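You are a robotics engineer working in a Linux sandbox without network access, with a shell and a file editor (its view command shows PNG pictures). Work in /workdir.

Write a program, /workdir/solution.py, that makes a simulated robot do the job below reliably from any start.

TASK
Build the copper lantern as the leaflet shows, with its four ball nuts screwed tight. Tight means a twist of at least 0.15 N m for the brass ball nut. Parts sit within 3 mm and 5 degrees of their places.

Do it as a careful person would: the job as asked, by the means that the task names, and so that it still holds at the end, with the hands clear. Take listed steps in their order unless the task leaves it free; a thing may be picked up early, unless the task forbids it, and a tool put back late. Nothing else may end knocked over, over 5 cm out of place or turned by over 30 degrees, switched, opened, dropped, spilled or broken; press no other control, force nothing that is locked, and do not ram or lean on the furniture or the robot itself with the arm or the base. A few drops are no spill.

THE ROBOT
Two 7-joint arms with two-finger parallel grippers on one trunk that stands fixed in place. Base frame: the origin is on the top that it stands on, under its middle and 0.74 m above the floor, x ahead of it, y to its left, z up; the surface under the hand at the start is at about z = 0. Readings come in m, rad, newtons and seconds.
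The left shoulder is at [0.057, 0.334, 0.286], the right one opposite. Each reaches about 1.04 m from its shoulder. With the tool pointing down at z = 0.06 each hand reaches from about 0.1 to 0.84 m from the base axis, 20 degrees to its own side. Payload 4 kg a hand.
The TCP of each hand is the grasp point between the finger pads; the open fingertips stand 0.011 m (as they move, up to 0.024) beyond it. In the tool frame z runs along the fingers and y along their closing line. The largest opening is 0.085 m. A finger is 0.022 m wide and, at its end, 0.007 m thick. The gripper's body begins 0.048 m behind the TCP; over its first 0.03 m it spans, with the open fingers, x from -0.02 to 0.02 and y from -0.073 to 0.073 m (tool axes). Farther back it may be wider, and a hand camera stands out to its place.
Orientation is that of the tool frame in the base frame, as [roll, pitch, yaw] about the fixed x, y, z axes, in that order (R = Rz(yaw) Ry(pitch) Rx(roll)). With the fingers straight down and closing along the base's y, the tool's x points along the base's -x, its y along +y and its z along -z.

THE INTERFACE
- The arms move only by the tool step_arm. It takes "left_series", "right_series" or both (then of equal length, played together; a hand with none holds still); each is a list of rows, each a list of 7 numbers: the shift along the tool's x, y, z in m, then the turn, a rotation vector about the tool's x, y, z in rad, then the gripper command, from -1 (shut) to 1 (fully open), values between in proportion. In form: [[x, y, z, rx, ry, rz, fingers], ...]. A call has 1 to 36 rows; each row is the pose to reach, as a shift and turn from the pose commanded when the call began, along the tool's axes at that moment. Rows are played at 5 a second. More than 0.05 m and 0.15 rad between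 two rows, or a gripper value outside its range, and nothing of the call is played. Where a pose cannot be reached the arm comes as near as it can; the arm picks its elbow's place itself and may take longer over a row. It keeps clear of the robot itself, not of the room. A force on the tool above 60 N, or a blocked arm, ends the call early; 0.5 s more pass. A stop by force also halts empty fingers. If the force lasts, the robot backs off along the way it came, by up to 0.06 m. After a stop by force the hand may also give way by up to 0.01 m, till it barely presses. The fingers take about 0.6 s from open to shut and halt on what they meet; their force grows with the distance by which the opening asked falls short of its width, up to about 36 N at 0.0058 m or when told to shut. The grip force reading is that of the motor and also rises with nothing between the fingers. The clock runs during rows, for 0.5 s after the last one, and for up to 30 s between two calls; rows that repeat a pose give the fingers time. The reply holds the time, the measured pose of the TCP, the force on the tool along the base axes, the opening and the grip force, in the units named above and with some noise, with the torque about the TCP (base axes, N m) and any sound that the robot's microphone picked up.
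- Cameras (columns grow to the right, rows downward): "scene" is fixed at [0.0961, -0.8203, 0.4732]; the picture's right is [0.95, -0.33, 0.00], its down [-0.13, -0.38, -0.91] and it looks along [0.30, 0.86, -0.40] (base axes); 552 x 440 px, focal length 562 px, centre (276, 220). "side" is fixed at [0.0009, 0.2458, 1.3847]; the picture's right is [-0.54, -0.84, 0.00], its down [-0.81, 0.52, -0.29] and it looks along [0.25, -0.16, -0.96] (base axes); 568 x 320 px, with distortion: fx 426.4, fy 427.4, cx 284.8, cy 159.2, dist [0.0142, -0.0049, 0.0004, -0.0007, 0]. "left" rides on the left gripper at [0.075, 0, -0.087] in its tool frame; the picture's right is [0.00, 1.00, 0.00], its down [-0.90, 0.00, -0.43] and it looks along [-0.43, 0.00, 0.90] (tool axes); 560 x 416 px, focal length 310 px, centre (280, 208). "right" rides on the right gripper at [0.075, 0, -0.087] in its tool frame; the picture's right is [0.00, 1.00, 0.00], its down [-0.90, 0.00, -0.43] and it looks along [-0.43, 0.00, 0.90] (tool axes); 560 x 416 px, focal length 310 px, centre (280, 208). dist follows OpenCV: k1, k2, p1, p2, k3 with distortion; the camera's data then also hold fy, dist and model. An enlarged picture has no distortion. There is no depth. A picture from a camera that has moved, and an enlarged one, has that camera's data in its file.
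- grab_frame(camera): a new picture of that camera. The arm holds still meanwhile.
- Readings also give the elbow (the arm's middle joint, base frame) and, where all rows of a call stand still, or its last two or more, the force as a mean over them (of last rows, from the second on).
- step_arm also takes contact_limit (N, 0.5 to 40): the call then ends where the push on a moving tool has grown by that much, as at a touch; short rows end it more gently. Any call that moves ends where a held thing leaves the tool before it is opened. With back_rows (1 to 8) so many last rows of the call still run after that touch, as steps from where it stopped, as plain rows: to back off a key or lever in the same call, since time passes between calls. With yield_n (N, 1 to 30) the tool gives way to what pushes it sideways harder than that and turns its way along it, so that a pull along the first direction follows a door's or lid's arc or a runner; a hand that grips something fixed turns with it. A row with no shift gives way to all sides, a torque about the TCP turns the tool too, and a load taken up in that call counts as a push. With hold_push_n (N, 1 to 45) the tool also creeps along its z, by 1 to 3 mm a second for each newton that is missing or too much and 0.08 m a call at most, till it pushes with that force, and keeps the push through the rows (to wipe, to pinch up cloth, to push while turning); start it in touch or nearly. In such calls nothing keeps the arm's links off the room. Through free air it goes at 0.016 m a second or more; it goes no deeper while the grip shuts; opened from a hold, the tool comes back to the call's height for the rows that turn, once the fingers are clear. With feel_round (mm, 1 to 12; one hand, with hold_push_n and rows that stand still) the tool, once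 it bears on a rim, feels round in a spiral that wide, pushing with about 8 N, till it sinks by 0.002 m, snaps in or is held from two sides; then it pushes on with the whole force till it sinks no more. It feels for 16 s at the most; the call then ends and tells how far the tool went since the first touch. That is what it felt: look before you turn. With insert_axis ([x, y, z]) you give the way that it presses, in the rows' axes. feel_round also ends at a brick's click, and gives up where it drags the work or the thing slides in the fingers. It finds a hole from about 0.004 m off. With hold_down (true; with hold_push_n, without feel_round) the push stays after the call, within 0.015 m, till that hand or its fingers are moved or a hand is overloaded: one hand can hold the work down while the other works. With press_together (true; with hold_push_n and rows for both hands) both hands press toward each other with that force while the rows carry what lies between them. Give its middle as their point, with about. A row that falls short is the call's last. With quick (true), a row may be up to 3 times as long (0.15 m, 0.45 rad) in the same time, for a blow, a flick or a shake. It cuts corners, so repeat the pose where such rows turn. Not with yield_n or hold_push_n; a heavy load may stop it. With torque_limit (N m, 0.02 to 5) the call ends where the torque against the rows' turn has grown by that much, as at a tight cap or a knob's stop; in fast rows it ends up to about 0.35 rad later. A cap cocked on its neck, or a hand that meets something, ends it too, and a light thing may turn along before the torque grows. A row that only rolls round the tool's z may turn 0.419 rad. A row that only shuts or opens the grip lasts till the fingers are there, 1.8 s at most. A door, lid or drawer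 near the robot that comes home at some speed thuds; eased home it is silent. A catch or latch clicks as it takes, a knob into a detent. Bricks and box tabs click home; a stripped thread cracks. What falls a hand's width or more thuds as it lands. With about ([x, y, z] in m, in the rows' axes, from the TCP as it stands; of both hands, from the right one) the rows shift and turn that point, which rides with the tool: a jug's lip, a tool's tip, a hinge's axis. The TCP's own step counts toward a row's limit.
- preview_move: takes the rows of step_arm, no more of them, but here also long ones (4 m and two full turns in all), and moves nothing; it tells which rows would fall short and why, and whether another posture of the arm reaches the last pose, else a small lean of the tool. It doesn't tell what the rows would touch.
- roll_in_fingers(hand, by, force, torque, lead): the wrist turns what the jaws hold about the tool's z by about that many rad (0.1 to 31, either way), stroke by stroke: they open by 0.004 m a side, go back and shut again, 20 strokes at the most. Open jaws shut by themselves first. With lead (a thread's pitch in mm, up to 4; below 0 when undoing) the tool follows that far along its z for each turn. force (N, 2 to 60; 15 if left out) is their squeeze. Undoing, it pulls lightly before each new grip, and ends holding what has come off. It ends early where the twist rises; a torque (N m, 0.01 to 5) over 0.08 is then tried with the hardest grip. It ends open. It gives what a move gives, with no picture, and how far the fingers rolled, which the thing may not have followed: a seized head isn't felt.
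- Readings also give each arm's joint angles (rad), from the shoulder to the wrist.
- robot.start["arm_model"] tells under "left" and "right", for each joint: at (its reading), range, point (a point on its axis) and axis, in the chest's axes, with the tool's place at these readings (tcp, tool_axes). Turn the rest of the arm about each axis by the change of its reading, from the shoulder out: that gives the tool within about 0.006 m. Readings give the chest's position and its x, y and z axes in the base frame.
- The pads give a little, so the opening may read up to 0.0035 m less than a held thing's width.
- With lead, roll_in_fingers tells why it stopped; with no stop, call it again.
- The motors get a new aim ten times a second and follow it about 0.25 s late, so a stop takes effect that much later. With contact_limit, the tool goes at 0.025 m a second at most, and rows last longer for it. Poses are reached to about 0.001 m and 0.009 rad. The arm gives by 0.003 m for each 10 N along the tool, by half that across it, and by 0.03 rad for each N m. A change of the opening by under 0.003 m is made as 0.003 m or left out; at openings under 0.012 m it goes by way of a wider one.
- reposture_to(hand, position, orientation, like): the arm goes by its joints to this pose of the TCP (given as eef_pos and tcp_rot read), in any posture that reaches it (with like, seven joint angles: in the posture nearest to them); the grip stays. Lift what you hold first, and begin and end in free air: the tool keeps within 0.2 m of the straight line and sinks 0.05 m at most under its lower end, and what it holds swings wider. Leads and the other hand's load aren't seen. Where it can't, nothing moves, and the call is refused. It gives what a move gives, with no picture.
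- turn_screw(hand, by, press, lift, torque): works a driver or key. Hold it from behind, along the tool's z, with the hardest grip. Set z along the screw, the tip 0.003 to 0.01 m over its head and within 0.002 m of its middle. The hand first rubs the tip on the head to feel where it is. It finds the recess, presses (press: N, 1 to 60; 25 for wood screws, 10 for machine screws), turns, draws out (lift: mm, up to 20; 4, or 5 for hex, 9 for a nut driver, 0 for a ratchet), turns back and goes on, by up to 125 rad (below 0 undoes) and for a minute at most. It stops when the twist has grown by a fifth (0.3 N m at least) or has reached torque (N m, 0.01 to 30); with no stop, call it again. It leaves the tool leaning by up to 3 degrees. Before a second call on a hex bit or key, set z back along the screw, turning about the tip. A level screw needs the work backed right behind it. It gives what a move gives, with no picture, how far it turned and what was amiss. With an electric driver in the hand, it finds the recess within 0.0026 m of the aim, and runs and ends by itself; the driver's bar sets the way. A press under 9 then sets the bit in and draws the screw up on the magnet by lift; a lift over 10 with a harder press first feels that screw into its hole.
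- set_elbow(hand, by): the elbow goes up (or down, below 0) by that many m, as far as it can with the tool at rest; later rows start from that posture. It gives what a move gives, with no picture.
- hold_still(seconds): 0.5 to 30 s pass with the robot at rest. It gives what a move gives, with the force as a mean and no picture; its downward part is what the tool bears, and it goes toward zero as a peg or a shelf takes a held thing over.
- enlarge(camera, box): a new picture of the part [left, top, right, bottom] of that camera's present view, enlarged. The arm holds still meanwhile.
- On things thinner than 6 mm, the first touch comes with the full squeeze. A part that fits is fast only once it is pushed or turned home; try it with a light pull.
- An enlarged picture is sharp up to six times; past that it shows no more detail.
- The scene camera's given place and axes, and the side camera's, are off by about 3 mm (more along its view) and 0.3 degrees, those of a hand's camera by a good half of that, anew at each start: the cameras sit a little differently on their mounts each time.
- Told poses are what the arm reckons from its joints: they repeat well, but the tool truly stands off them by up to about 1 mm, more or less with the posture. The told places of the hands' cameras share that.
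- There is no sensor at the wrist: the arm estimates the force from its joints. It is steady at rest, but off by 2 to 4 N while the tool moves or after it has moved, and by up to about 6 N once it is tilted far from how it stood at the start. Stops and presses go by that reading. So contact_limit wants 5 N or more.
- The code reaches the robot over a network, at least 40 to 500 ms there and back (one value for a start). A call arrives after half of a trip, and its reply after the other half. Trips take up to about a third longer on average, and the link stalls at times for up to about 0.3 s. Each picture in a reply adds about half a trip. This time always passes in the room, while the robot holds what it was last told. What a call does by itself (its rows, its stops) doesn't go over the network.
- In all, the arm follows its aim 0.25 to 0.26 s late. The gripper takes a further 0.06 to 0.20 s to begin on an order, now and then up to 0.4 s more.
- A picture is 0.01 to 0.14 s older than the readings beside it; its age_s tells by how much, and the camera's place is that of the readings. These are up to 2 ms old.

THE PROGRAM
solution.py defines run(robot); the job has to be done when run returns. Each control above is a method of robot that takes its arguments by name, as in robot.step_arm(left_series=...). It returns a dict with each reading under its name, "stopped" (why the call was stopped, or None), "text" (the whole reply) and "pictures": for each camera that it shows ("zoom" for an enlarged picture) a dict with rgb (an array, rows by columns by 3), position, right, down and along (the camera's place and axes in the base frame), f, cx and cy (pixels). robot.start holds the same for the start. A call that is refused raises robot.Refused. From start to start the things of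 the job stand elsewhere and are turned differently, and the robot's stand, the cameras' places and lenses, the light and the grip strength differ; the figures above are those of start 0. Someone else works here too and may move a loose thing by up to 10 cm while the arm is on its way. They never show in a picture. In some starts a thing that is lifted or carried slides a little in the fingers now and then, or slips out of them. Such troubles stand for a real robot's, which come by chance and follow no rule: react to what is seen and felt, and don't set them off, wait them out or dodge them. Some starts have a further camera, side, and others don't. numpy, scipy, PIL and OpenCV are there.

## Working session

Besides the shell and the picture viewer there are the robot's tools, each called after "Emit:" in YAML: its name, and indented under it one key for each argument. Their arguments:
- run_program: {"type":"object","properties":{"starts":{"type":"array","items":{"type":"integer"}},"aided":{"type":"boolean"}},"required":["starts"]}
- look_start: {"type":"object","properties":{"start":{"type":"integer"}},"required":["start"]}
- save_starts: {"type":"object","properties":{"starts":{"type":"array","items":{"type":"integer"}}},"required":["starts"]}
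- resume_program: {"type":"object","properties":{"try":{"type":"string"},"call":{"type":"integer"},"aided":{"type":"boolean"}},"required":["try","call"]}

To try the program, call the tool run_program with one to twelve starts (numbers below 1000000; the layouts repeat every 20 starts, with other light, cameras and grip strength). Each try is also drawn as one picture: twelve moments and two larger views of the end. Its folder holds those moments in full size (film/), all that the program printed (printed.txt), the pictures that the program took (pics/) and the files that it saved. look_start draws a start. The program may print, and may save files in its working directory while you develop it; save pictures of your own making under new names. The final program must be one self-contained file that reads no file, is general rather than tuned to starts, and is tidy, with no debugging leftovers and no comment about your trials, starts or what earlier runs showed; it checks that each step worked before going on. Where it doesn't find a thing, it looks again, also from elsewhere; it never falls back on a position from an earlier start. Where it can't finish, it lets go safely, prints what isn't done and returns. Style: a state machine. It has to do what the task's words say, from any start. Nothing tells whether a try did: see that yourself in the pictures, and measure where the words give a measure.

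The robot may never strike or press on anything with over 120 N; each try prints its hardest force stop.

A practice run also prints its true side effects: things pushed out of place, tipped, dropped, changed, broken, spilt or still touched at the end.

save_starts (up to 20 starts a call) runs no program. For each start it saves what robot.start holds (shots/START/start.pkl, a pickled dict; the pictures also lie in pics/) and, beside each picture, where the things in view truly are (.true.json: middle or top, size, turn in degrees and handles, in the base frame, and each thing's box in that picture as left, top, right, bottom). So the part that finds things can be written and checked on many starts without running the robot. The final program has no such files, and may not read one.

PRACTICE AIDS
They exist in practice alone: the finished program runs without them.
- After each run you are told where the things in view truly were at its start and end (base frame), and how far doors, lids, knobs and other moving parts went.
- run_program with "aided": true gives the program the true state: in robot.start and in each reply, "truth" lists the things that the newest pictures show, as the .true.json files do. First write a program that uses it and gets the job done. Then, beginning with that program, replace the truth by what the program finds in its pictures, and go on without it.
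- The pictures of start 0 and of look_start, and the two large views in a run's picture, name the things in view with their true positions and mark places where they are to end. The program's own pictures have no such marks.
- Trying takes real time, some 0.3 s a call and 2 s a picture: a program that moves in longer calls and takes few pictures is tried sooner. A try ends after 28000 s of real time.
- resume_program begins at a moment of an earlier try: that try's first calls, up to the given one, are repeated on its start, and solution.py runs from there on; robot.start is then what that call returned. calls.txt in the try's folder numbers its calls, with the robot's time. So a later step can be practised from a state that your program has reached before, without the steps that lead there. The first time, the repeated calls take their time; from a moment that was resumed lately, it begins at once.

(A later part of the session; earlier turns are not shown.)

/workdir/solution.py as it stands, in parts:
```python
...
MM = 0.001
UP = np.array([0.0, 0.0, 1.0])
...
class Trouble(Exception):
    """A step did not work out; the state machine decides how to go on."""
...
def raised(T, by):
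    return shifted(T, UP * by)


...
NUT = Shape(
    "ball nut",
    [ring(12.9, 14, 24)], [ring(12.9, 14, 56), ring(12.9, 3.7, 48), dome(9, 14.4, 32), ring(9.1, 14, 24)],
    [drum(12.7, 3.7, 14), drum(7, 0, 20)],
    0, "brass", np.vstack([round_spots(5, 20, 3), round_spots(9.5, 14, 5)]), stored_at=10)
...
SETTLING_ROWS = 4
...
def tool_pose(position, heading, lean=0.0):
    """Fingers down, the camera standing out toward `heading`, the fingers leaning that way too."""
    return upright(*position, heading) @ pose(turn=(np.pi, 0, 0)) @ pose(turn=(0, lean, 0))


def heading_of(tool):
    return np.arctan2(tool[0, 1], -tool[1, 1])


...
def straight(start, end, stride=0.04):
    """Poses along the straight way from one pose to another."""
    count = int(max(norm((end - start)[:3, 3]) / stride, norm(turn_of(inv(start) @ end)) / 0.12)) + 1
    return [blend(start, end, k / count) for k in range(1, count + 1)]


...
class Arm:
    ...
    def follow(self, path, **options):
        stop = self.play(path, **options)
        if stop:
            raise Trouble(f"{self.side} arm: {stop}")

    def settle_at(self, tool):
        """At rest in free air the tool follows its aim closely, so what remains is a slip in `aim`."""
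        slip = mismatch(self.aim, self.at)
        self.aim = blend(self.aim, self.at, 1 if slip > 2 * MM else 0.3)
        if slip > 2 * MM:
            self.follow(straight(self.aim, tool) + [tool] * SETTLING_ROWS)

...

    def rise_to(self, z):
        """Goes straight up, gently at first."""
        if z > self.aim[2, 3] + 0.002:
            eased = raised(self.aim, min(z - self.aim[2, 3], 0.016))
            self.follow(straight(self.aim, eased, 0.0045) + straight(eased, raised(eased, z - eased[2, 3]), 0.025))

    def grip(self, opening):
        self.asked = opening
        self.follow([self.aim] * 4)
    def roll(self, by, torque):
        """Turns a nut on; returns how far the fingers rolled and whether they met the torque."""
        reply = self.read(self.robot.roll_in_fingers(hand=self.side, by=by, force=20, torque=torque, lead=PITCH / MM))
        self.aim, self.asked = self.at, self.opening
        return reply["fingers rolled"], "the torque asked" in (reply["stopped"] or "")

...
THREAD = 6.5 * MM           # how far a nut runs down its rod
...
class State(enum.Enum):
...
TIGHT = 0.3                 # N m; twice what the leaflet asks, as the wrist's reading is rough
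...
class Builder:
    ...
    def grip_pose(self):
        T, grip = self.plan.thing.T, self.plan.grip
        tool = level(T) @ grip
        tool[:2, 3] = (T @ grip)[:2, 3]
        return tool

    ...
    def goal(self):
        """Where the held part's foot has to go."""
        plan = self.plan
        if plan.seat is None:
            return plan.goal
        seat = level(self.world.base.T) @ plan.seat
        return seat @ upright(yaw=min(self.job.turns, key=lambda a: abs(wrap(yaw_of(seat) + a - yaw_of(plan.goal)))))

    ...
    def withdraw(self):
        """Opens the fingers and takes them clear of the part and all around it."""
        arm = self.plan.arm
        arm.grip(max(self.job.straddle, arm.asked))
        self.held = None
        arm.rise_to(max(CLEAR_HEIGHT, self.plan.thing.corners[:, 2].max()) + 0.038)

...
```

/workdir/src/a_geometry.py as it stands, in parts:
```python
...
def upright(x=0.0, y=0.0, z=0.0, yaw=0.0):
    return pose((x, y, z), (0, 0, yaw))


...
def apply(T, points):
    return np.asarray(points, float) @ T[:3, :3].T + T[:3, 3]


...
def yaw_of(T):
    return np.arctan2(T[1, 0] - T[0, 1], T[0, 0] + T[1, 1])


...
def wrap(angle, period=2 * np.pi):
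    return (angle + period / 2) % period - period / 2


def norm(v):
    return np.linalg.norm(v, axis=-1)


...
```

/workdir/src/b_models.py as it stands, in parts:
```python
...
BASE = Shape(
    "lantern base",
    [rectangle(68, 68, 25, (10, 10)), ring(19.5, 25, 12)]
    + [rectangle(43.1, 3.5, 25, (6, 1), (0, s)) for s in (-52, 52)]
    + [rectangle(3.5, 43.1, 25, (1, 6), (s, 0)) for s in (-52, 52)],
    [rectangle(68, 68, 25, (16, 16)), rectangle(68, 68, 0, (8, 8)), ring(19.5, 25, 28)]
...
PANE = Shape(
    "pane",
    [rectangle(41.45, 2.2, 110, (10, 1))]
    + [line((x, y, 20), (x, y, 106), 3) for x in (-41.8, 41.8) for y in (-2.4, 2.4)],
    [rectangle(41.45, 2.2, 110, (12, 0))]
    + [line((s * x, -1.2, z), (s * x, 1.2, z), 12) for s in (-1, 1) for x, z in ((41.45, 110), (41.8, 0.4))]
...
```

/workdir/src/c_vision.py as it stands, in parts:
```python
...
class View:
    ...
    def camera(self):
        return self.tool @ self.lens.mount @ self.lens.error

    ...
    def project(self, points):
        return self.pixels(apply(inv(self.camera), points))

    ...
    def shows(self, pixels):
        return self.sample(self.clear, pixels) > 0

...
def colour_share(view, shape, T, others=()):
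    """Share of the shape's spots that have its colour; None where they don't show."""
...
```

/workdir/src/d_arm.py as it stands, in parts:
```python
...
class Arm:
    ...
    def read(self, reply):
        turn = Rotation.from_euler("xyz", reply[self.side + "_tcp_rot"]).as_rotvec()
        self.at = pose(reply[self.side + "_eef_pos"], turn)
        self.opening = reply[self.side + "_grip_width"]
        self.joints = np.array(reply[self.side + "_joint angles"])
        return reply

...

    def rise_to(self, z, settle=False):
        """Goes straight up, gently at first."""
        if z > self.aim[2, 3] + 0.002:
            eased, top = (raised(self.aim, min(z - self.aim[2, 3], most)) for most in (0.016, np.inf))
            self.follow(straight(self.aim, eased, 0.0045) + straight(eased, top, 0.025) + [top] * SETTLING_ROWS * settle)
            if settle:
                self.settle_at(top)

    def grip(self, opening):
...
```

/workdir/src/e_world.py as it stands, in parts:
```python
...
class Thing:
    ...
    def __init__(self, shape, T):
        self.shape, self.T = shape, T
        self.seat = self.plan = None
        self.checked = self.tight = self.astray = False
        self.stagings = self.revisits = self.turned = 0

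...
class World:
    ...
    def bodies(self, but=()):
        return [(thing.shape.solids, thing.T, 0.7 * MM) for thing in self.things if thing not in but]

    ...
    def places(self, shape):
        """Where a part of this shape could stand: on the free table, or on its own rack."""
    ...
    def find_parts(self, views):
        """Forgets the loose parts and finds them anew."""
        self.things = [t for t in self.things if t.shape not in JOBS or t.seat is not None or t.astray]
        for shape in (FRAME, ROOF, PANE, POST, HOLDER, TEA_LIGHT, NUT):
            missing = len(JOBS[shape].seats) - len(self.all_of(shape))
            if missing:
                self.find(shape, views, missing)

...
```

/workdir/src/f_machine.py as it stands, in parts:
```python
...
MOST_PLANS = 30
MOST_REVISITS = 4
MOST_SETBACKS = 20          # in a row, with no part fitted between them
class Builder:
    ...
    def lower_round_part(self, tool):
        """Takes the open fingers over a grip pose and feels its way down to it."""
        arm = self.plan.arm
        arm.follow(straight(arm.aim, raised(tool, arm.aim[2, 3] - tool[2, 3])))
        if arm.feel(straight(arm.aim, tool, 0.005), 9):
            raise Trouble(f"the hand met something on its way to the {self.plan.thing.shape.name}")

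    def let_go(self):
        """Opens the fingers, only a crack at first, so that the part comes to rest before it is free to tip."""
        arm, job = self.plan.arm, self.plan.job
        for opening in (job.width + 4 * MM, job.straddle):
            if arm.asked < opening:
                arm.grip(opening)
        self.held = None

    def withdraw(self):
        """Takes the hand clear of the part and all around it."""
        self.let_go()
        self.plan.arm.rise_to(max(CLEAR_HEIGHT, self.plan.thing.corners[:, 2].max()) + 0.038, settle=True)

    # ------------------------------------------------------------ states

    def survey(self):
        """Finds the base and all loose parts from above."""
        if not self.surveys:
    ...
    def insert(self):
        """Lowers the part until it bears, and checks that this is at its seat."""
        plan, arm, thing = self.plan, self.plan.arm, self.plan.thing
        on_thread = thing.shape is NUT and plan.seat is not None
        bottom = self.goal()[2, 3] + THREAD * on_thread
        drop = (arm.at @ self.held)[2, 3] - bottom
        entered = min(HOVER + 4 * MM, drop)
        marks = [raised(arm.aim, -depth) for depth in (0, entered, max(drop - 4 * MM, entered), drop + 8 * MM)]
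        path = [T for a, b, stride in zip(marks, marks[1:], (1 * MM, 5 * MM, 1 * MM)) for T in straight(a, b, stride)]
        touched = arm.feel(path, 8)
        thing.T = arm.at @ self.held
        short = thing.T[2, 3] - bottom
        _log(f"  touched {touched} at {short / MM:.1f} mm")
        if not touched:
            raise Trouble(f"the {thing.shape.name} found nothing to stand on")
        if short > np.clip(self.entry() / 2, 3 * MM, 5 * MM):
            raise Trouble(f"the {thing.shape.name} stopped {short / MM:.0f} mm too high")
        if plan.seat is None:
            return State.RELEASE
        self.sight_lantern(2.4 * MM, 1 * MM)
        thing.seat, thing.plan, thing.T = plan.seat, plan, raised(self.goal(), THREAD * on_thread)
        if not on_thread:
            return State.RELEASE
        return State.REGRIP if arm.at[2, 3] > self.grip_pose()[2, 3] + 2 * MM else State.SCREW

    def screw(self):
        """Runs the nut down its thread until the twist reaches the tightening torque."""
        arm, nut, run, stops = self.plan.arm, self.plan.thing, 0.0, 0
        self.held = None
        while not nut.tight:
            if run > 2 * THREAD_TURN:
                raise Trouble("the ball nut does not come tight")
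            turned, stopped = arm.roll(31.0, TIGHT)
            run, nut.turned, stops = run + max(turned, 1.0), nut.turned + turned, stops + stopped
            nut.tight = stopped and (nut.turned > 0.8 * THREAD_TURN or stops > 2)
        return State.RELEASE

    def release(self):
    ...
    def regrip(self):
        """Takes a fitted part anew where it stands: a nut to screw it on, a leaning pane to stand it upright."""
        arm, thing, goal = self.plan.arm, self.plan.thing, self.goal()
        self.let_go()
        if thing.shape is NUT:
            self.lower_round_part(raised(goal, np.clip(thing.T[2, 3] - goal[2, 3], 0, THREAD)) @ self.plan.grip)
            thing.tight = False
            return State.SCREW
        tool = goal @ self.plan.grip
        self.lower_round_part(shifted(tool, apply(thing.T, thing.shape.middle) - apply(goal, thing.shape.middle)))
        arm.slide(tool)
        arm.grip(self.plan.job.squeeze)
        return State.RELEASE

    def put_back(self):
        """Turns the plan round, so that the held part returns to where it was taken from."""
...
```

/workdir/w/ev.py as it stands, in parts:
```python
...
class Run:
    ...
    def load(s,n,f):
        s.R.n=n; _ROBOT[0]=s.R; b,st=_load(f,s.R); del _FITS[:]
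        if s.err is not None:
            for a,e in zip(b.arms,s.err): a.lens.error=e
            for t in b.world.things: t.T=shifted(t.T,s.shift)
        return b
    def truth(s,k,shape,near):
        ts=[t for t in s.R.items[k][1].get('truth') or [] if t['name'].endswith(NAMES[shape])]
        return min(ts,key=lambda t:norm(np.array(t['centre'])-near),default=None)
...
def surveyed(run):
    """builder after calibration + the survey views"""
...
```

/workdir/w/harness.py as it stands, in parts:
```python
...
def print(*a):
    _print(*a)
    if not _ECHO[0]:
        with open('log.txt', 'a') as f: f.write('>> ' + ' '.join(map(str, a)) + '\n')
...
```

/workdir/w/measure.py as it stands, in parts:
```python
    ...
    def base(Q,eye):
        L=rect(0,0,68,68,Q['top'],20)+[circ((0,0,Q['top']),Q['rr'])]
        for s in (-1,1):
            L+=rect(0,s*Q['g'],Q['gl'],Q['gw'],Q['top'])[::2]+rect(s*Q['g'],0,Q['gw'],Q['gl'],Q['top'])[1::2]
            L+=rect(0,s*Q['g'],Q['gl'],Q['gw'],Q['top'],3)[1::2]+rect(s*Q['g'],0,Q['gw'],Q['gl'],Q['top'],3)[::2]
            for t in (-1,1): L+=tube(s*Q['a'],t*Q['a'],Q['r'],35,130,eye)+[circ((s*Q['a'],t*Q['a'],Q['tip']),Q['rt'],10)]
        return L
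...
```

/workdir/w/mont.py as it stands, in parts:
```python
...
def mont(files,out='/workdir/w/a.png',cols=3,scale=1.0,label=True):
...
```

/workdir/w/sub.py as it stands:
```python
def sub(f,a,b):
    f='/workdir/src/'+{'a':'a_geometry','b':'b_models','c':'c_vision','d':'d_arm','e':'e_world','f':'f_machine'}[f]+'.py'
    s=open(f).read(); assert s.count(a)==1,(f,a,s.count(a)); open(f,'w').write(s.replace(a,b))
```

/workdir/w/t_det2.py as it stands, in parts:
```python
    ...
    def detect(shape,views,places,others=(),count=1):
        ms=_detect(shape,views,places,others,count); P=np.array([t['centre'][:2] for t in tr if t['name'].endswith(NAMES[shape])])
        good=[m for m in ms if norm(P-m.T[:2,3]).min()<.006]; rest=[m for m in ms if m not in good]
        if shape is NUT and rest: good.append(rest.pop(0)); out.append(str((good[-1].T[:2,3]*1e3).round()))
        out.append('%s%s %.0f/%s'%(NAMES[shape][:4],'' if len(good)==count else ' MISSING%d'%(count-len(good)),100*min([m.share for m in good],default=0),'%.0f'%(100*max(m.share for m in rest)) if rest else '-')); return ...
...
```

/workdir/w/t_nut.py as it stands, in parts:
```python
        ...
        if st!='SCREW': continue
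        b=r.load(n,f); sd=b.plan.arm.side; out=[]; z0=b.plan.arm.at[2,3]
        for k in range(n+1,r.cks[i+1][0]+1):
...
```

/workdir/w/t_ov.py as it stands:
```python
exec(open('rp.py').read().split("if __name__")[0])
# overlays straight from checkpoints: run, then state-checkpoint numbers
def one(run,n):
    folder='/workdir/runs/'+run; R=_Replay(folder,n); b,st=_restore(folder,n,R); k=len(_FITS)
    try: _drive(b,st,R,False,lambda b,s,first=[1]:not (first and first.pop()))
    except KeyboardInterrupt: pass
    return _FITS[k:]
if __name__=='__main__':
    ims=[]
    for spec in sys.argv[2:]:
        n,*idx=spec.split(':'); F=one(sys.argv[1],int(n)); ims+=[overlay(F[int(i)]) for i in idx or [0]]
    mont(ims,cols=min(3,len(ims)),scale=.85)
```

```bash
cd /workdir/w && python3 - <<'EOF'
from sub import sub
sub('d','''    def rise_to(self, z, settle=False):
        """Goes straight up, gently at first."""
        if z > self.aim[2, 3] + 0.002:
            eased, top = (raised(self.aim, min(z - self.aim[2, 3], most)) for most in (0.016, np.inf))
            self.follow(straight(self.aim, eased, 0.0045) + straight(eased, top, 0.025) + [top] * SETTLING_ROWS * settle)
            if settle:
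                self.settle_at(top)
''','''    def rise_to(self, z):
        """Goes straight up, gently at first, and comes to rest."""
        rise = z - self.aim[2, 3]
        if rise > 2 * MM:
            eased, top = raised(self.aim, min(rise, 0.016)), raised(self.aim, rise)
            self.follow(straight(self.aim, eased, 0.0045) + straight(eased, top, 0.025) + [top] * SETTLING_ROWS)
            self.settle_at(top)
''')
sub('f','+ 0.038, settle=True)','+ 0.038)')
sub('f','MOST_REVISITS = 4','MOST_REVISITS = 8')
sub('f','''        thing.seat, thing.plan, thing.T = plan.seat, plan, raised(self.goal(), THREAD * on_thread)
        if not on_thread:
            return State.RELEASE
        return State.REGRIP if arm.at[2, 3] > self.grip_pose()[2, 3] + 2 * MM else State.SCREW
''','''        thing.seat, thing.plan = plan.seat, plan
        return State.SCREW if on_thread else State.RELEASE
''')
sub('f','''        """Runs the nut down its thread until the twist reaches the tightening torque."""
        arm, nut, run, stops = self.plan.arm, self.plan.thing, 0.0, 0
        self.held = None
        while not nut.tight:
            if run > 2 * THREAD_TURN:
                raise Trouble("the ball nut does not come tight")
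            turned, stopped = arm.roll(31.0, TIGHT)
            run, nut.turned, stops = run + max(turned, 1.0), nut.turned + turned, stops + stopped
            nut.tight = stopped and (nut.turned > 0.8 * THREAD_TURN or stops > 2)
        return State.RELEASE
''','''        """Turns the nut on. It is tight once the twist is reached at the end of its thread, or again and again."""
        arm, nut = self.plan.arm, self.plan.thing
        self.held = None
        turned, stopped = arm.roll(31.0, TIGHT)
        nut.turned, nut.stops = nut.turned + max(turned, 1.0), nut.stops + stopped
        nut.T = raised(self.goal(), THREAD * max(1 - nut.turned / THREAD_TURN, 0))
        nut.tight = stopped and (nut.turned > 0.8 * THREAD_TURN or nut.stops > 2)
        if nut.tight:
            return State.RELEASE
        if nut.turned > (2 + nut.revisits / 2) * THREAD_TURN:
            raise Trouble("the ball nut does not come tight")
        return State.REGRIP if arm.at[2, 3] > self.grip_pose()[2, 3] + 3 * MM else State.SCREW
''')
sub('f','''        self.let_go()
        if thing.shape is NUT:
            self.lower_round_part(raised(goal, np.clip(thing.T[2, 3] - goal[2, 3], 0, THREAD)) @ self.plan.grip)
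            thing.tight = False
            return State.SCREW
        tool = goal @ self.plan.grip
''','''        tool = goal @ self.plan.grip
        self.let_go()
        if thing.shape is NUT:
            height = np.clip(thing.T[2, 3] - goal[2, 3], 0, THREAD)
            self.lower_round_part(tool_pose(tool[:3, 3] + UP * height, heading_of(arm.aim)))
            return State.SCREW
''')
sub('e','self.stagings = self.revisits = self.turned = 0','self.stagings = self.revisits = self.turned = self.stops = 0')
EOF
sed -i 's/b\.job\./b.plan.job./g' t_chk.py t_hold.py t_lan.py t_lean.py t_slide.py; ./mk.sh; python3 -m pyflakes ../solution.py 2>/dev/null | head
```

```text
(no output)
```

Emit:
run_program:
  starts: [8,9]
  aided: true

```text
start 8: the program ran to its end; ended at 1877 s after 518 calls; force stops 0; side effects: none; picture: runs/016_start8/film.png
truly, at the start (base frame, m): lantern base middle [0.3, -0.071, 0.073], turned -68.0 degrees; copper candle holder middle [0.47, -0.137, 0.018], turned 72.0 degrees; white tea light middle [0.359, -0.462, 0.01], turned 170.0 degrees; copper post middle [0.291, 0.304, 0.06], turned -88.0 degrees; amber pane middle [0.329, -0.222, 0.061], turned 2.0 degrees; copper post middle [0.293, 0.252, 0.06], turned -88.0 degrees; amber pane middle [0.331, -0.269, 0.061], turned 2.0 degrees; copper post middle [0.294, 0.2, 0.06], turned -88.0 degrees; amber pane middle [0.333, -0.317, 0.061], turned 2.0 degrees; copper post middle [0.296, 0.148, 0.06], turned -88.0 degrees; amber pane middle [0.335, -0.365, 0.061], turned 2.0 degrees; walnut top frame middle [0.471, 0.215, 0.017], turned -73.0 degrees; copper pyramid roof middle [0.492, -0.298, 0.037], turned 119.0 degrees; brass ball nut middle [0.257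, 0.372, 0.012], turned -160.0 degrees; brass ball nut middle [0.291, 0.076, 0.012], turned 155.0 degrees; brass ball nut middle [0.223, 0.267, 0.022], turned 62.0 degrees
truly, at the end (base frame, m): lantern base middle [0.302, -0.072, 0.073], turned -68.0 degrees; copper candle holder middle [0.302, -0.071, 0.038], turned 79.0 degrees; white tea light middle [0.302, -0.071, 0.057], turned 177.0 degrees; copper post middle [0.273, -0.139, 0.076], turned -81.0 degrees; amber pane middle [0.35, -0.052, 0.069], turned -68.0 degrees; copper post middle [0.33, -0.004, 0.076], turned -82.0 degrees; amber pane middle [0.254, -0.091, 0.069], turned -68.0 degrees; copper post middle [0.233, -0.043, 0.076], turned -81.0 degrees; amber pane middle [0.282, -0.023, 0.069], turned 22.0 degrees; copper post middle [0.369, -0.1, 0.076], turned -80.0 degrees; amber pane middle [0.321, -0.12, 0.069], turned 22.0 degrees; walnut top frame middle [0.301, -0.071, 0.131], turned -68.0 degrees; copper pyramid roof middle [0.301, -0.071, 0.165], turned 112.0 degrees; brass ball nut middle [0.234, -0.043, 0.148], turned 41.0 degrees; brass ball nut middle [0.33, -0.004, 0.148], turned 32.0 degrees; brass ball nut middle [0.369, -0.1, 0.148], turned 51.0 degrees
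GRASP: the ball nut is not where it was
The lantern is built.

start 9: the program ran to its end; ended at 1767 s after 505 calls; force stops 0; side effects: none; picture: runs/016_start9/film.png
truly, at the start (base frame, m): lantern base middle [0.354, -0.042, 0.073], turned -89.0 degrees; copper candle holder middle [0.497, 0.015, 0.018], turned 28.0 degrees; white tea light middle [0.473, -0.329, 0.01], turned -145.0 degrees; copper post middle [0.352, 0.273, 0.06], turned -90.0 degrees; amber pane middle [0.339, -0.173, 0.061], turned 9.0 degrees; copper post middle [0.352, 0.221, 0.06], turned -90.0 degrees; amber pane middle [0.347, -0.22, 0.061], turned 9.0 degrees; copper post middle [0.352, 0.169, 0.06], turned -90.0 degrees; amber pane middle [0.355, -0.267, 0.061], turned 9.0 degrees; copper post middle [0.352, 0.117, 0.06], turned -90.0 degrees; amber pane middle [0.362, -0.314, 0.061], turned 9.0 degrees; walnut top frame middle [0.467, 0.193, 0.017], turned -84.0 degrees; copper pyramid roof middle [0.567, -0.344, 0.037], turned -111.0 degrees; brass ball nut middle [0.21, 0.079, 0.012], turned 65.0 degrees; brass ball nut middle [0.106, 0.172, 0.012], turned 20.0 degrees; brass ball nut middle [0.211, -0.026, 0.012], turned 30.0 degrees
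truly, at the end (base frame, m): lantern base middle [0.353, -0.041, 0.073], turned -90.0 degrees; copper candle holder middle [0.353, -0.041, 0.038], turned 14.0 degrees; white tea light middle [0.353, -0.042, 0.057], turned -144.0 degrees; copper post middle [0.405, 0.011, 0.076], turned -90.0 degrees; amber pane middle [0.405, -0.041, 0.069], turned 90.0 degrees; copper post middle [0.3, 0.011, 0.076], turned -90.0 degrees; amber pane middle [0.352, 0.011, 0.069], turned 0.0 degrees; copper post middle [0.404, -0.092, 0.076], turned -91.0 degrees; amber pane middle [0.301, -0.041, 0.069], turned 90.0 degrees; copper post middle [0.301, -0.093, 0.076], turned -90.0 degrees; amber pane middle [0.353, -0.093, 0.069], turned 0.0 degrees; walnut top frame middle [0.352, -0.04, 0.131], turned -90.0 degrees; copper pyramid roof middle [0.353, -0.041, 0.165], turned -90.0 degrees; brass ball nut middle [0.404, 0.011, 0.148], turned 34.0 degrees; brass ball nut middle [0.301, -0.093, 0.148], turned -12.0 degrees; brass ball nut middle [0.3, 0.011, 0.148], turned -16.0 degrees
APPROACH: the pane is not where it was
The lantern is built.
```

View /workdir/runs/016_start8/film.png

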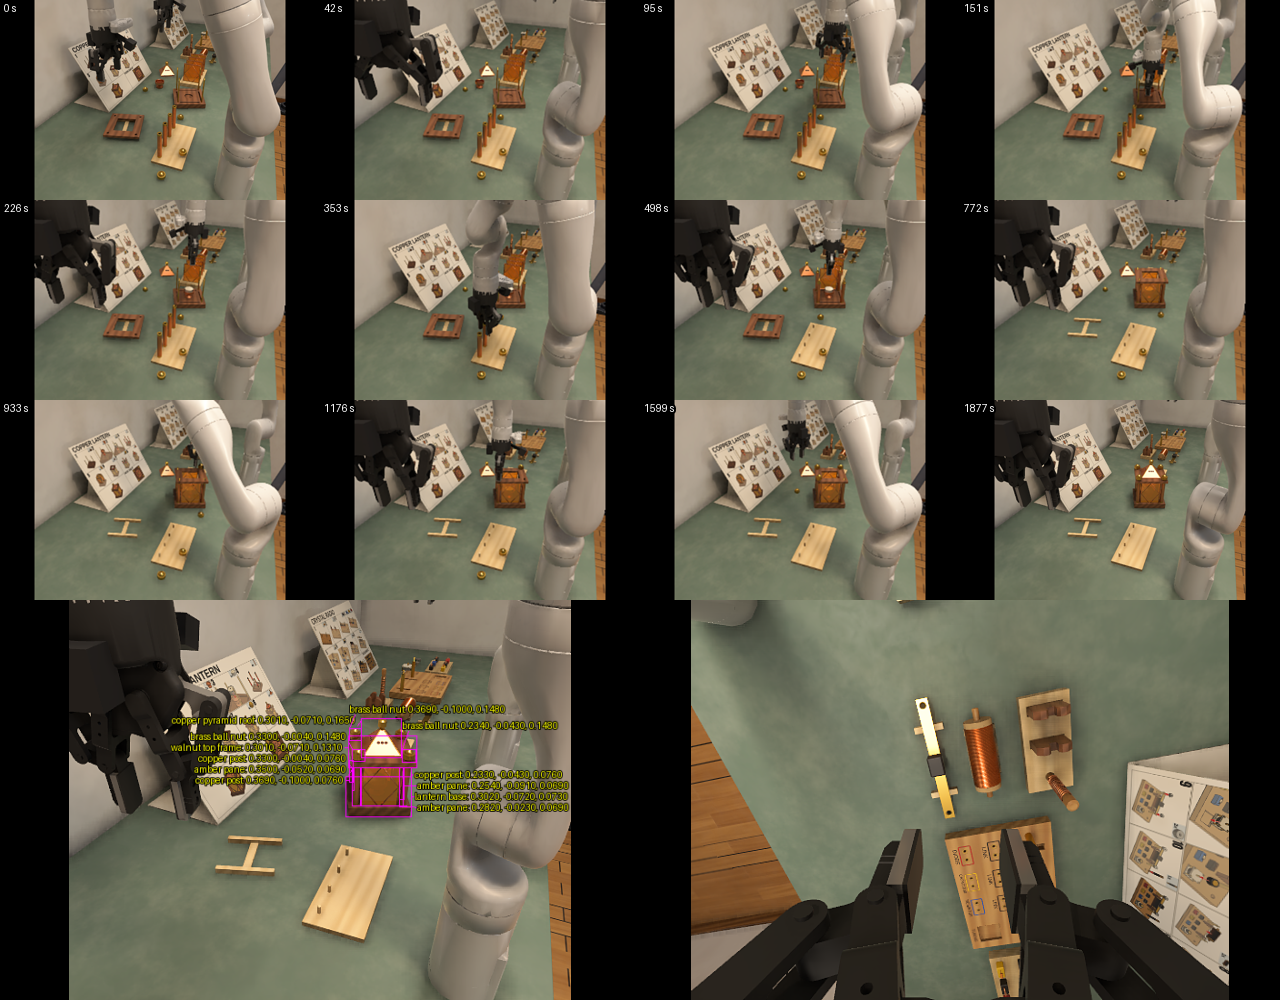

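```bash
cd /workdir/w; python3 t_seat.py pane 016_start{8,9} | cut -c1-250; sed -i 's/b.plan.arm.side; out/b.plan.arm.side; out/' t_nut.py; grep -h "roll_in\|REGRIP\|REVISIT\|>>\| off " ../runs/016_start{8,9}/log.txt | cut -c1-150
```

```text
start8 [1 0] #216 t0 (-0.1 -0.2)x83
start8 [-1  0] #242 t0 (0.1 -0.4)x75
start8 [ 0 -1] #270 t0 (-0.3 0.3)x67
start8 [0 1] #294 t0 (-0.1 -0.1)x59
start9 [1 0] #225 t0 (0.0 -0.1)x79
start9 [-1  0] #248 t0 (-0.0 -0.5)x71
start9 [ 0 -1] #275 t0 (-0.0 -0.3)x63
start9 [0 1] #327 t0 (-0.1 -0.5)x45
  off [ 0.2   0.39 -0.05] 0.05588038175601385
  off [ 0.15  0.68 -0.33] 0.17214759867266444
  off [-0.75 -0.16  0.01] 0.24619598577114116
  off [-0.36 -0.2  -0.02] 0.2104996874597369
  off [ 0.07 -0.14 -0.05] 0.23815588727242093
  off [0.04 0.23 0.13] 0.25977147907739917
  off [0.33 0.37 0.33] 0.350342237298009
  off [-0.01  0.28  0.47] 0.19551484088648302
  off [-0.32 -0.14  0.74] 0.333138654299063
  off [ 0.35 -0.22  0.45] 0.27449439118984953
  off [-1.43 -0.33 -0.26] 0.2353820341881249
>> GRASP: the ball nut is not where it was
  #378 roll_in_fingers: fingers rolled: 16.057 | strokes: 6
  #379 roll_in_fingers: fingers rolled: 15.708 | strokes: 6
  #380 roll_in_fingers: fingers rolled: 6.51 | strokes: 5 | stopped: the twist at the wrist rose to the torque asked for
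  off [0.13 0.12 0.07] 0.13884864913446845
  #407 roll_in_fingers: fingers rolled: 16.406 | strokes: 6
  #408 roll_in_fingers: fingers rolled: 12.566 | strokes: 5
  #409 roll_in_fingers: fingers rolled: 8.744 | strokes: 5 | stopped: the twist at the wrist rose to the torque asked for
  off [0.71 0.31 0.04] 0.3770667609259011
  #433 roll_in_fingers: fingers rolled: 16.581 | strokes: 6
  #434 roll_in_fingers: fingers rolled: 12.566 | strokes: 5
  #435 roll_in_fingers: fingers rolled: 8.744 | strokes: 5 | stopped: the twist at the wrist rose to the torque asked for
  off [0.9  0.1  0.13] 0.13145454048951505
  #486 roll_in_fingers: fingers rolled: 16.406 | strokes: 6
  #487 roll_in_fingers: fingers rolled: 15.708 | strokes: 6
  #488 roll_in_fingers: fingers rolled: 5.62 | strokes: 4 | stopped: the twist at the wrist rose to the torque asked for
  off [ 0.27 -0.32 -0.04] 0.13597411370401372
  off [-0.29 -0.14 -0.24] 0.08292426207662457
>> The lantern is built.
  off [ 0.8  -0.55 -0.04] 0.09749452757108301
  off [-0.09 -0.3  -0.69] 0.1842618474960158
  off [-0.18  0.41 -0.01] 0.24027104202475374
  off [ 0.04  0.03 -0.01] 0.20718392701843738
  off [ 0.09  0.65 -0.11] 0.21785016549856864
  off [-0.05  0.36 -0.09] 0.23765760159472304
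  off [-0.1  -0.06 -0.07] 0.03642034309253947
  off [-0.04 -0.16  0.17] 0.1502631102465593
  off [-0.12 -0.19  0.47] 0.5272822847126879
>> APPROACH: the pane is not where it was
  off [-0.37  0.71  0.21] 0.620607303292475
  off [-0.74  0.59 -0.2 ] 0.18630631570936762
  #381 roll_in_fingers: fingers rolled: 16.232 | strokes: 6
  #382 roll_in_fingers: fingers rolled: 15.708 | strokes: 6
  #383 roll_in_fingers: fingers rolled: 5.62 | strokes: 4 | stopped: the twist at the wrist rose to the torque asked for
  off [-0.19  0.95 -0.47] 0.17619177205381925
  #407 roll_in_fingers: fingers rolled: 16.755 | strokes: 6
  #408 roll_in_fingers: fingers rolled: 12.566 | strokes: 5
  #409 roll_in_fingers: fingers rolled: 8.866 | strokes: 5 | stopped: the twist at the wrist rose to the torque asked for
  off [ 0.11  0.24 -0.01] 0.11174776792113617
  #438 roll_in_fingers: fingers rolled: 16.057 | strokes: 6
  #439 roll_in_fingers: fingers rolled: 15.708 | strokes: 6
  #440 roll_in_fingers: fingers rolled: 6.51 | strokes: 5 | stopped: the twist at the wrist rose to the torque asked for
  off [ 0.04  0.33 -0.54] 0.1379289342246166
  #466 roll_in_fingers: fingers rolled: 16.406 | strokes: 6
  #467 roll_in_fingers: fingers rolled: 12.566 | strokes: 5
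  #468 roll_in_fingers: fingers rolled: 8.762 | strokes: 5 | stopped: the twist at the wrist rose to the torque asked for
  off [-0.25  1.2  -0.86] 0.27703475061231186
  off [0.64 0.42 0.15] 0.08041119180000816
>> The lantern is built.
```

```bash
cd /workdir/w; cat > t_nut.py <<'EOF'
exec(open('ev.py').read())
for run in sys.argv[1:]:
    r=Run(run); i=0
    while i<len(r.cks)-1:
        n,st,f=r.cks[i]
        if st!='SCREW': i+=1; continue
        j=i
        while j<len(r.cks)-1 and r.cks[j][1] in('SCREW','REGRIP'): j+=1
        b=r.load(n,f); sd=b.plan.arm.side; out=[]; z0=b.plan.arm.at[2,3]; end=r.cks[j][0]; i=j
        for k in range(n+1,end+1):
            name,x=r.R.items[k]
            if name!='roll_in_fingers' or 'refused' in x: continue
            out.append('%.1f%s z%.1f'%(x['fingers rolled'],'T' if 'torque asked' in (x['stopped'] or '') else '?'+(x['stopped'] or '')[:25] if x['stopped'] else '',(x[sd+'_eef_pos'][2]-z0)*1e3))
        ks=[k for k in range(end,end+10) if k in r.R.items and r.R.items[k][0]=='enlarge']
        g=b.goal(); t0=r.truth(n,NUT,g[:3,3]); t=r.truth(ks[0],NUT,g[:3,3]) if ks else None; b0=r.truth(n,BASE,g[:3,3]); b1=r.truth(ks[0],BASE,g[:3,3]) if ks else None
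        info=''
        if t and t0 and b0 and b1 and norm(np.array(t['centre'])-g[:3,3])<.02: info='nut yaw %+d foot %.0f base moved %.0f mm %d deg'%(np.degrees(wrap(np.radians(t0['yaw']-b0['yaw']-t['yaw']+b1['yaw']))),t['foot_top_z'][0]*1e3,norm(np.array(b0['centre'])-b1['centre'])*1e3,b1['yaw']-b0['yaw'])
        print(run[4:],n,sd[0],' | '.join(out),info)
EOF
python3 t_nut.py 016_start{8,9}; python3 lg.py 016_start9 276 330 | cut -c1-220; ls -la --time-style=full-iso ../runs/016_start{8,9}/ck | awk '{print $7,$9}' | awk 'NR%14==4' | cut -c1-8,19-
```

```text
start8 377 l 16.1 z-2.1 | 15.7 z-4.6 | 6.5T z-6.1 
start8 406 r 16.4 z-3.5 | 12.6 z-5.5 | 8.7T z-7.2 nut yaw +26 foot 136 base moved 1 mm 0 deg
start8 432 r 16.6 z-3.4 | 12.6 z-5.5 | 8.7T z-7.3 nut yaw +31 foot 136 base moved 1 mm 0 deg
start8 485 l 16.4 z-2.7 | 15.7 z-5.0 | 5.6T z-5.6 nut yaw +29 foot 136 base moved 0 mm 0 deg
start9 380 r 16.2 z-2.6 | 15.7 z-6.0 | 5.6T z-7.1 nut yaw +29 foot 136 base moved 1 mm 0 deg
start9 406 r 16.8 z-3.0 | 12.6 z-4.8 | 8.9T z-6.3 nut yaw +33 foot 136 base moved 1 mm -1 deg
start9 437 l 16.1 z-2.2 | 15.7 z-6.1 | 6.5T z-7.4 
start9 465 r 16.4 z-2.9 | 12.6 z-5.1 | 8.8T z-6.8 nut yaw +31 foot 136 base moved 0 mm 0 deg
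#278 t=598 CHECK
 #279 l lantern 0.86/660 [0.1 0.3 0.0] [-0 0 -0]
 #280 l pane 0.97/92 [-0.2 -0.6 -0.4] [9 -1 0]
 #280 l pane 1.00/80 [2.9 -0.5 -1.7] [8 -11 -0]
 off [-0.1 -0.1 0.4] 0.5272822847126879
 #280 l pane 0.93/87 [-0.3 -0.1 -0.2] [2 -1 -1]
 #280 l pane 0.87/116 [-0.1 -0.2 -0.1] [-4 -2 -4]
 #280 l pane 0.95/78 [-0.6 0. -0.6] [-7 -15 6]
#280 t=598 CHOOSE
#281 t=598 APPROACH pane right cost 28.9 lean 0 [444.7 -789.4 6.1]
 #284 l pane 0.41/133 [2.4 -4.7 0.0] [3 0 24]
>> APPROACH: the pane is not where it was
#284 t=608 RECOVER
#284 t=608 SURVEY
 #304 fit lantern 0.72/1358 [-0.1 -0.4 -0.3] [0 -0 0]
 #304 fit lantern 0.73/1356 [-0.1 -0.2 -0.3] [0 -0 0]
 #304 fit lantern 0.70/1378 [-0.1 -0.3 -0.2] [0 -0 0]
 #304 fit lantern 0.70/1370 [-0.1 -0.3 -0.2] [0 -0 0]
 #304 fit lantern 0.70/1373 [-0.1 -0.3 -0.2] [0 -0 0]
#304 t=649 CHOOSE
#306 t=666 APPROACH pane left cost 0.1 lean 0 [338.8 -175.6 0.2]
 #308 l pane 0.86/131 [0.1 -2.7 0.0] [-2 1 -65]
#311 t=683 GRASP
 #312 l pane 0.82/131 [-1.1 0.4 -0.5] [-4 2 -8]
#314 t=686 CARRY
#316 t=695 ALIGN
 #317 fit pane 0.63/42 [1.2 0. -0.0] [-0 13 0]  TRUE pane(406,-39,236 y91 t0)
 #317 l pane 0.74/42 [0.4 0.0 -9.6] [-0 -4 0]
 #317 fit pane 0.79/76 [0.0 0.1 -0.0] [-1 -0 -0]
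 #318 l lantern 0.79/506 [0.2 1.0 -0.2] [-0 -1 -1]
 #322 l lantern 0.82/344 [-0.5 -0.0 -0.6] [-0 -1 2]  TRUE pane(406,-39,92 y91 t1)
#325 t=710 INSERT
 #326 row 25 (left hand): touch
 touched True at -5.4 mm
 #327 l lantern 0.81/319 [0.0 0.2 -0.5] [-0 -1 -3]  TRUE pane(406,-40,69 y91 t0)
#327 t=716 RELEASE
#330 t=722 CHECK
22:43:08 ..
21:33:12 0078_ALIGN.pkl
21:35:30 0125_GRASP.pkl
21:37:40 0167_CHOOSE.pkl
21:40:21 0216_RELEASE.pkl
21:42:33 0258_ALIGN.pkl
21:45:10 0306_GRASP.pkl
21:48:15 0367_CARRY.pkl
22:01:49 0406_SCREW.pkl
22:24:36 0435_RELEASE.pkl
22:28:53 0483_INSERT.pkl
22:41:52 0517_CHOOSE.pkl
21:32:24 0065_RELEASE.pkl
21:34:21 0111_ALIGN.pkl
21:36:33 0161_GRASP.pkl
21:38:43 0204_CHOOSE.pkl
21:41:07 0248_RELEASE.pkl
21:43:46 0304_CHOOSE.pkl
21:46:30 0356_RELEASE.pkl
21:58:38 0388_APPROACH.pkl
22:10:41 0429_ALIGN.pkl
22:28:29 0466_SCREW.pkl
```

```bash
cd /workdir/w; cat t_det2.py; cat > /tmp/q.py <<'EOF'
exec(open('ev.py').read())
b,V,truth=surveyed('016_start9'); w=b.world
for t in truth:
    if 'pane' in t['name']: print(t['centre'],t['yaw'])
ms=detect(PANE,V,w.places(PANE),w.bodies(),4)
for m in ms: print(m.T[:3,3]*1e3,np.degrees(yaw_of(m.T)),m.share,m.count)
w.find_parts(V)
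for t in w.things: print(t.shape.name,t.T[:3,3]*1e3,np.degrees(yaw_of(t.T)))
T=upright(.339,-.173,.006,np.radians(9))
for v in V: print(colour_share(v,PANE,T,[ (BASE.solids,w.base.T,.0007)]), v.camera[:3,3], v.shows(v.project(apply(T,PANE.spots))))
mont([v.rgb for v in V],cols=3,scale=.8)
EOF
python3 /tmp/q.py
```

```text
exec(open('ev.py').read())
_detect=detect
for run in [LAYOUTS[int(a)] for a in sys.argv[1:]] or LAYOUTS:
    b,V,tr=surveyed(run); out=[]; W=b.world
    def detect(shape,views,places,others=(),count=1):
        ms=_detect(shape,views,places,others,count); P=np.array([t['centre'][:2] for t in tr if t['name'].endswith(NAMES[shape])])
        good=[m for m in ms if norm(P-m.T[:2,3]).min()<.006]; rest=[m for m in ms if m not in good]
        if shape is NUT and rest: good.append(rest.pop(0)); out.append(str((good[-1].T[:2,3]*1e3).round()))
        out.append('%s%s %.0f/%s'%(NAMES[shape][:4],'' if len(good)==count else ' MISSING%d'%(count-len(good)),100*min([m.share for m in good],default=0),'%.0f'%(100*max(m.share for m in rest)) if rest else '-')); return ms
    with quiet(): W.find_parts(V); W.map_room(V)
    detect=_detect
    print(run[9:],*out); W.room=W.room.astype(np.float16); _P(open('world_%s.pkl'%run[9:],'wb')).dump(b)
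[0.339, -0.173, 0.061] 9.0
[0.347, -0.22, 0.061] 9.0
[0.355, -0.267, 0.061] 9.0
[0.362, -0.314, 0.061] 9.0
[ 354.4  -267.42    5.25] 9.057058329668166 0.80725324 393
[ 346.41 -219.81    5.32] 9.21161965647478 0.7505059 394
[ 362.   -314.88    5.39] 9.046077088291874 0.692126 373
[ 444.76 -789.46    6.12] 91.45163257278405 0.59568655 234
[ 351.57 -169.9     5.9 ] 9.61313752882439 0.4513237 311
[ 443.41 -745.1     6.02] 91.20234290200773 0.433672 265
[ 427.43 -608.96    6.02] 107.48611493448838 0.40813914 243
  #42 locate pane rack 0.48/189 d [-3.89  0.8  -0.05] [-0.09 -0.22  3.13]
  #42 locate pane rack 0.47/189 d [-3.88  0.8  -0.04] [-0.08 -0.23  3.11]
  #42 locate post rack 0.94/173 d [0.17 0.17 0.37] [ 0.29 -0.62  0.96]
  #42 locate post rack 0.25/172 d [-0.29  0.17  0.05] [ -0.05  -0.23 -18.16]
lantern base [354.1  -41.74   0.  ] 1.107507107643495
top frame [467.2  193.3   11.73] 5.859748960944876
frame rest [467.2 193.3   0. ] 5.859748960944876
roof [ 567.01 -344.05    0.15] 68.43593904233282
pane rack [ 357.56 -287.2     0.06] -170.65707515158743
pane [ 354.4  -267.42    5.25] 9.057058329668166
pane [ 346.41 -219.81    5.32] 9.21161965647478
pane [ 362.   -314.88    5.39] 9.046077088291874
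pane [ 444.76 -789.46    6.12] 91.45163257278405
post rack [319.96 194.59  -0.37] 179.97037771615686
post [352.13 116.91  10.02] -2.0211905619616887e-15
post [351.99 272.77   9.86] 1.1149375862072436e-14
post [352.12 220.69   9.93] 1.9529466316774478e-14
post [352.14 168.77  10.13] 3.90553528359079e-14
candle holder [497.23  14.47   0.01] -2.360997126095578e-14
tea light [ 472.57 -328.21    0.55] 8.846200249688079e-14
ball nut [210.16 -25.74   0.06] 2.6294385684306404e-14
ball nut [209.89  78.56   0.15] 3.5359358506512954e-15
ball nut [ 483.7  -141.73   -0.16] 3.3437333100192215e-14
ball nut [105.23 171.7    0.41] 2.7014840142664453e-14
None [0.25 0.39 0.47] [False False False False]
None [0.42 0.22 0.47] [False False False False]
None [0.25 0.05 0.47] [False False False False]
1.0 [ 0.42 -0.12  0.47] [ True  True  True False]
None [ 0.42 -0.56  0.47] [False False False False]
None [ 0.25 -0.39  0.47] [False False False False]
1.0 [ 0.42 -0.22  0.47] [ True  True  True  True]
1.0 [ 0.25 -0.05  0.47] [ True  True  True  True]
1.0 [0.42 0.12 0.47] [ True  True  True  True]
```

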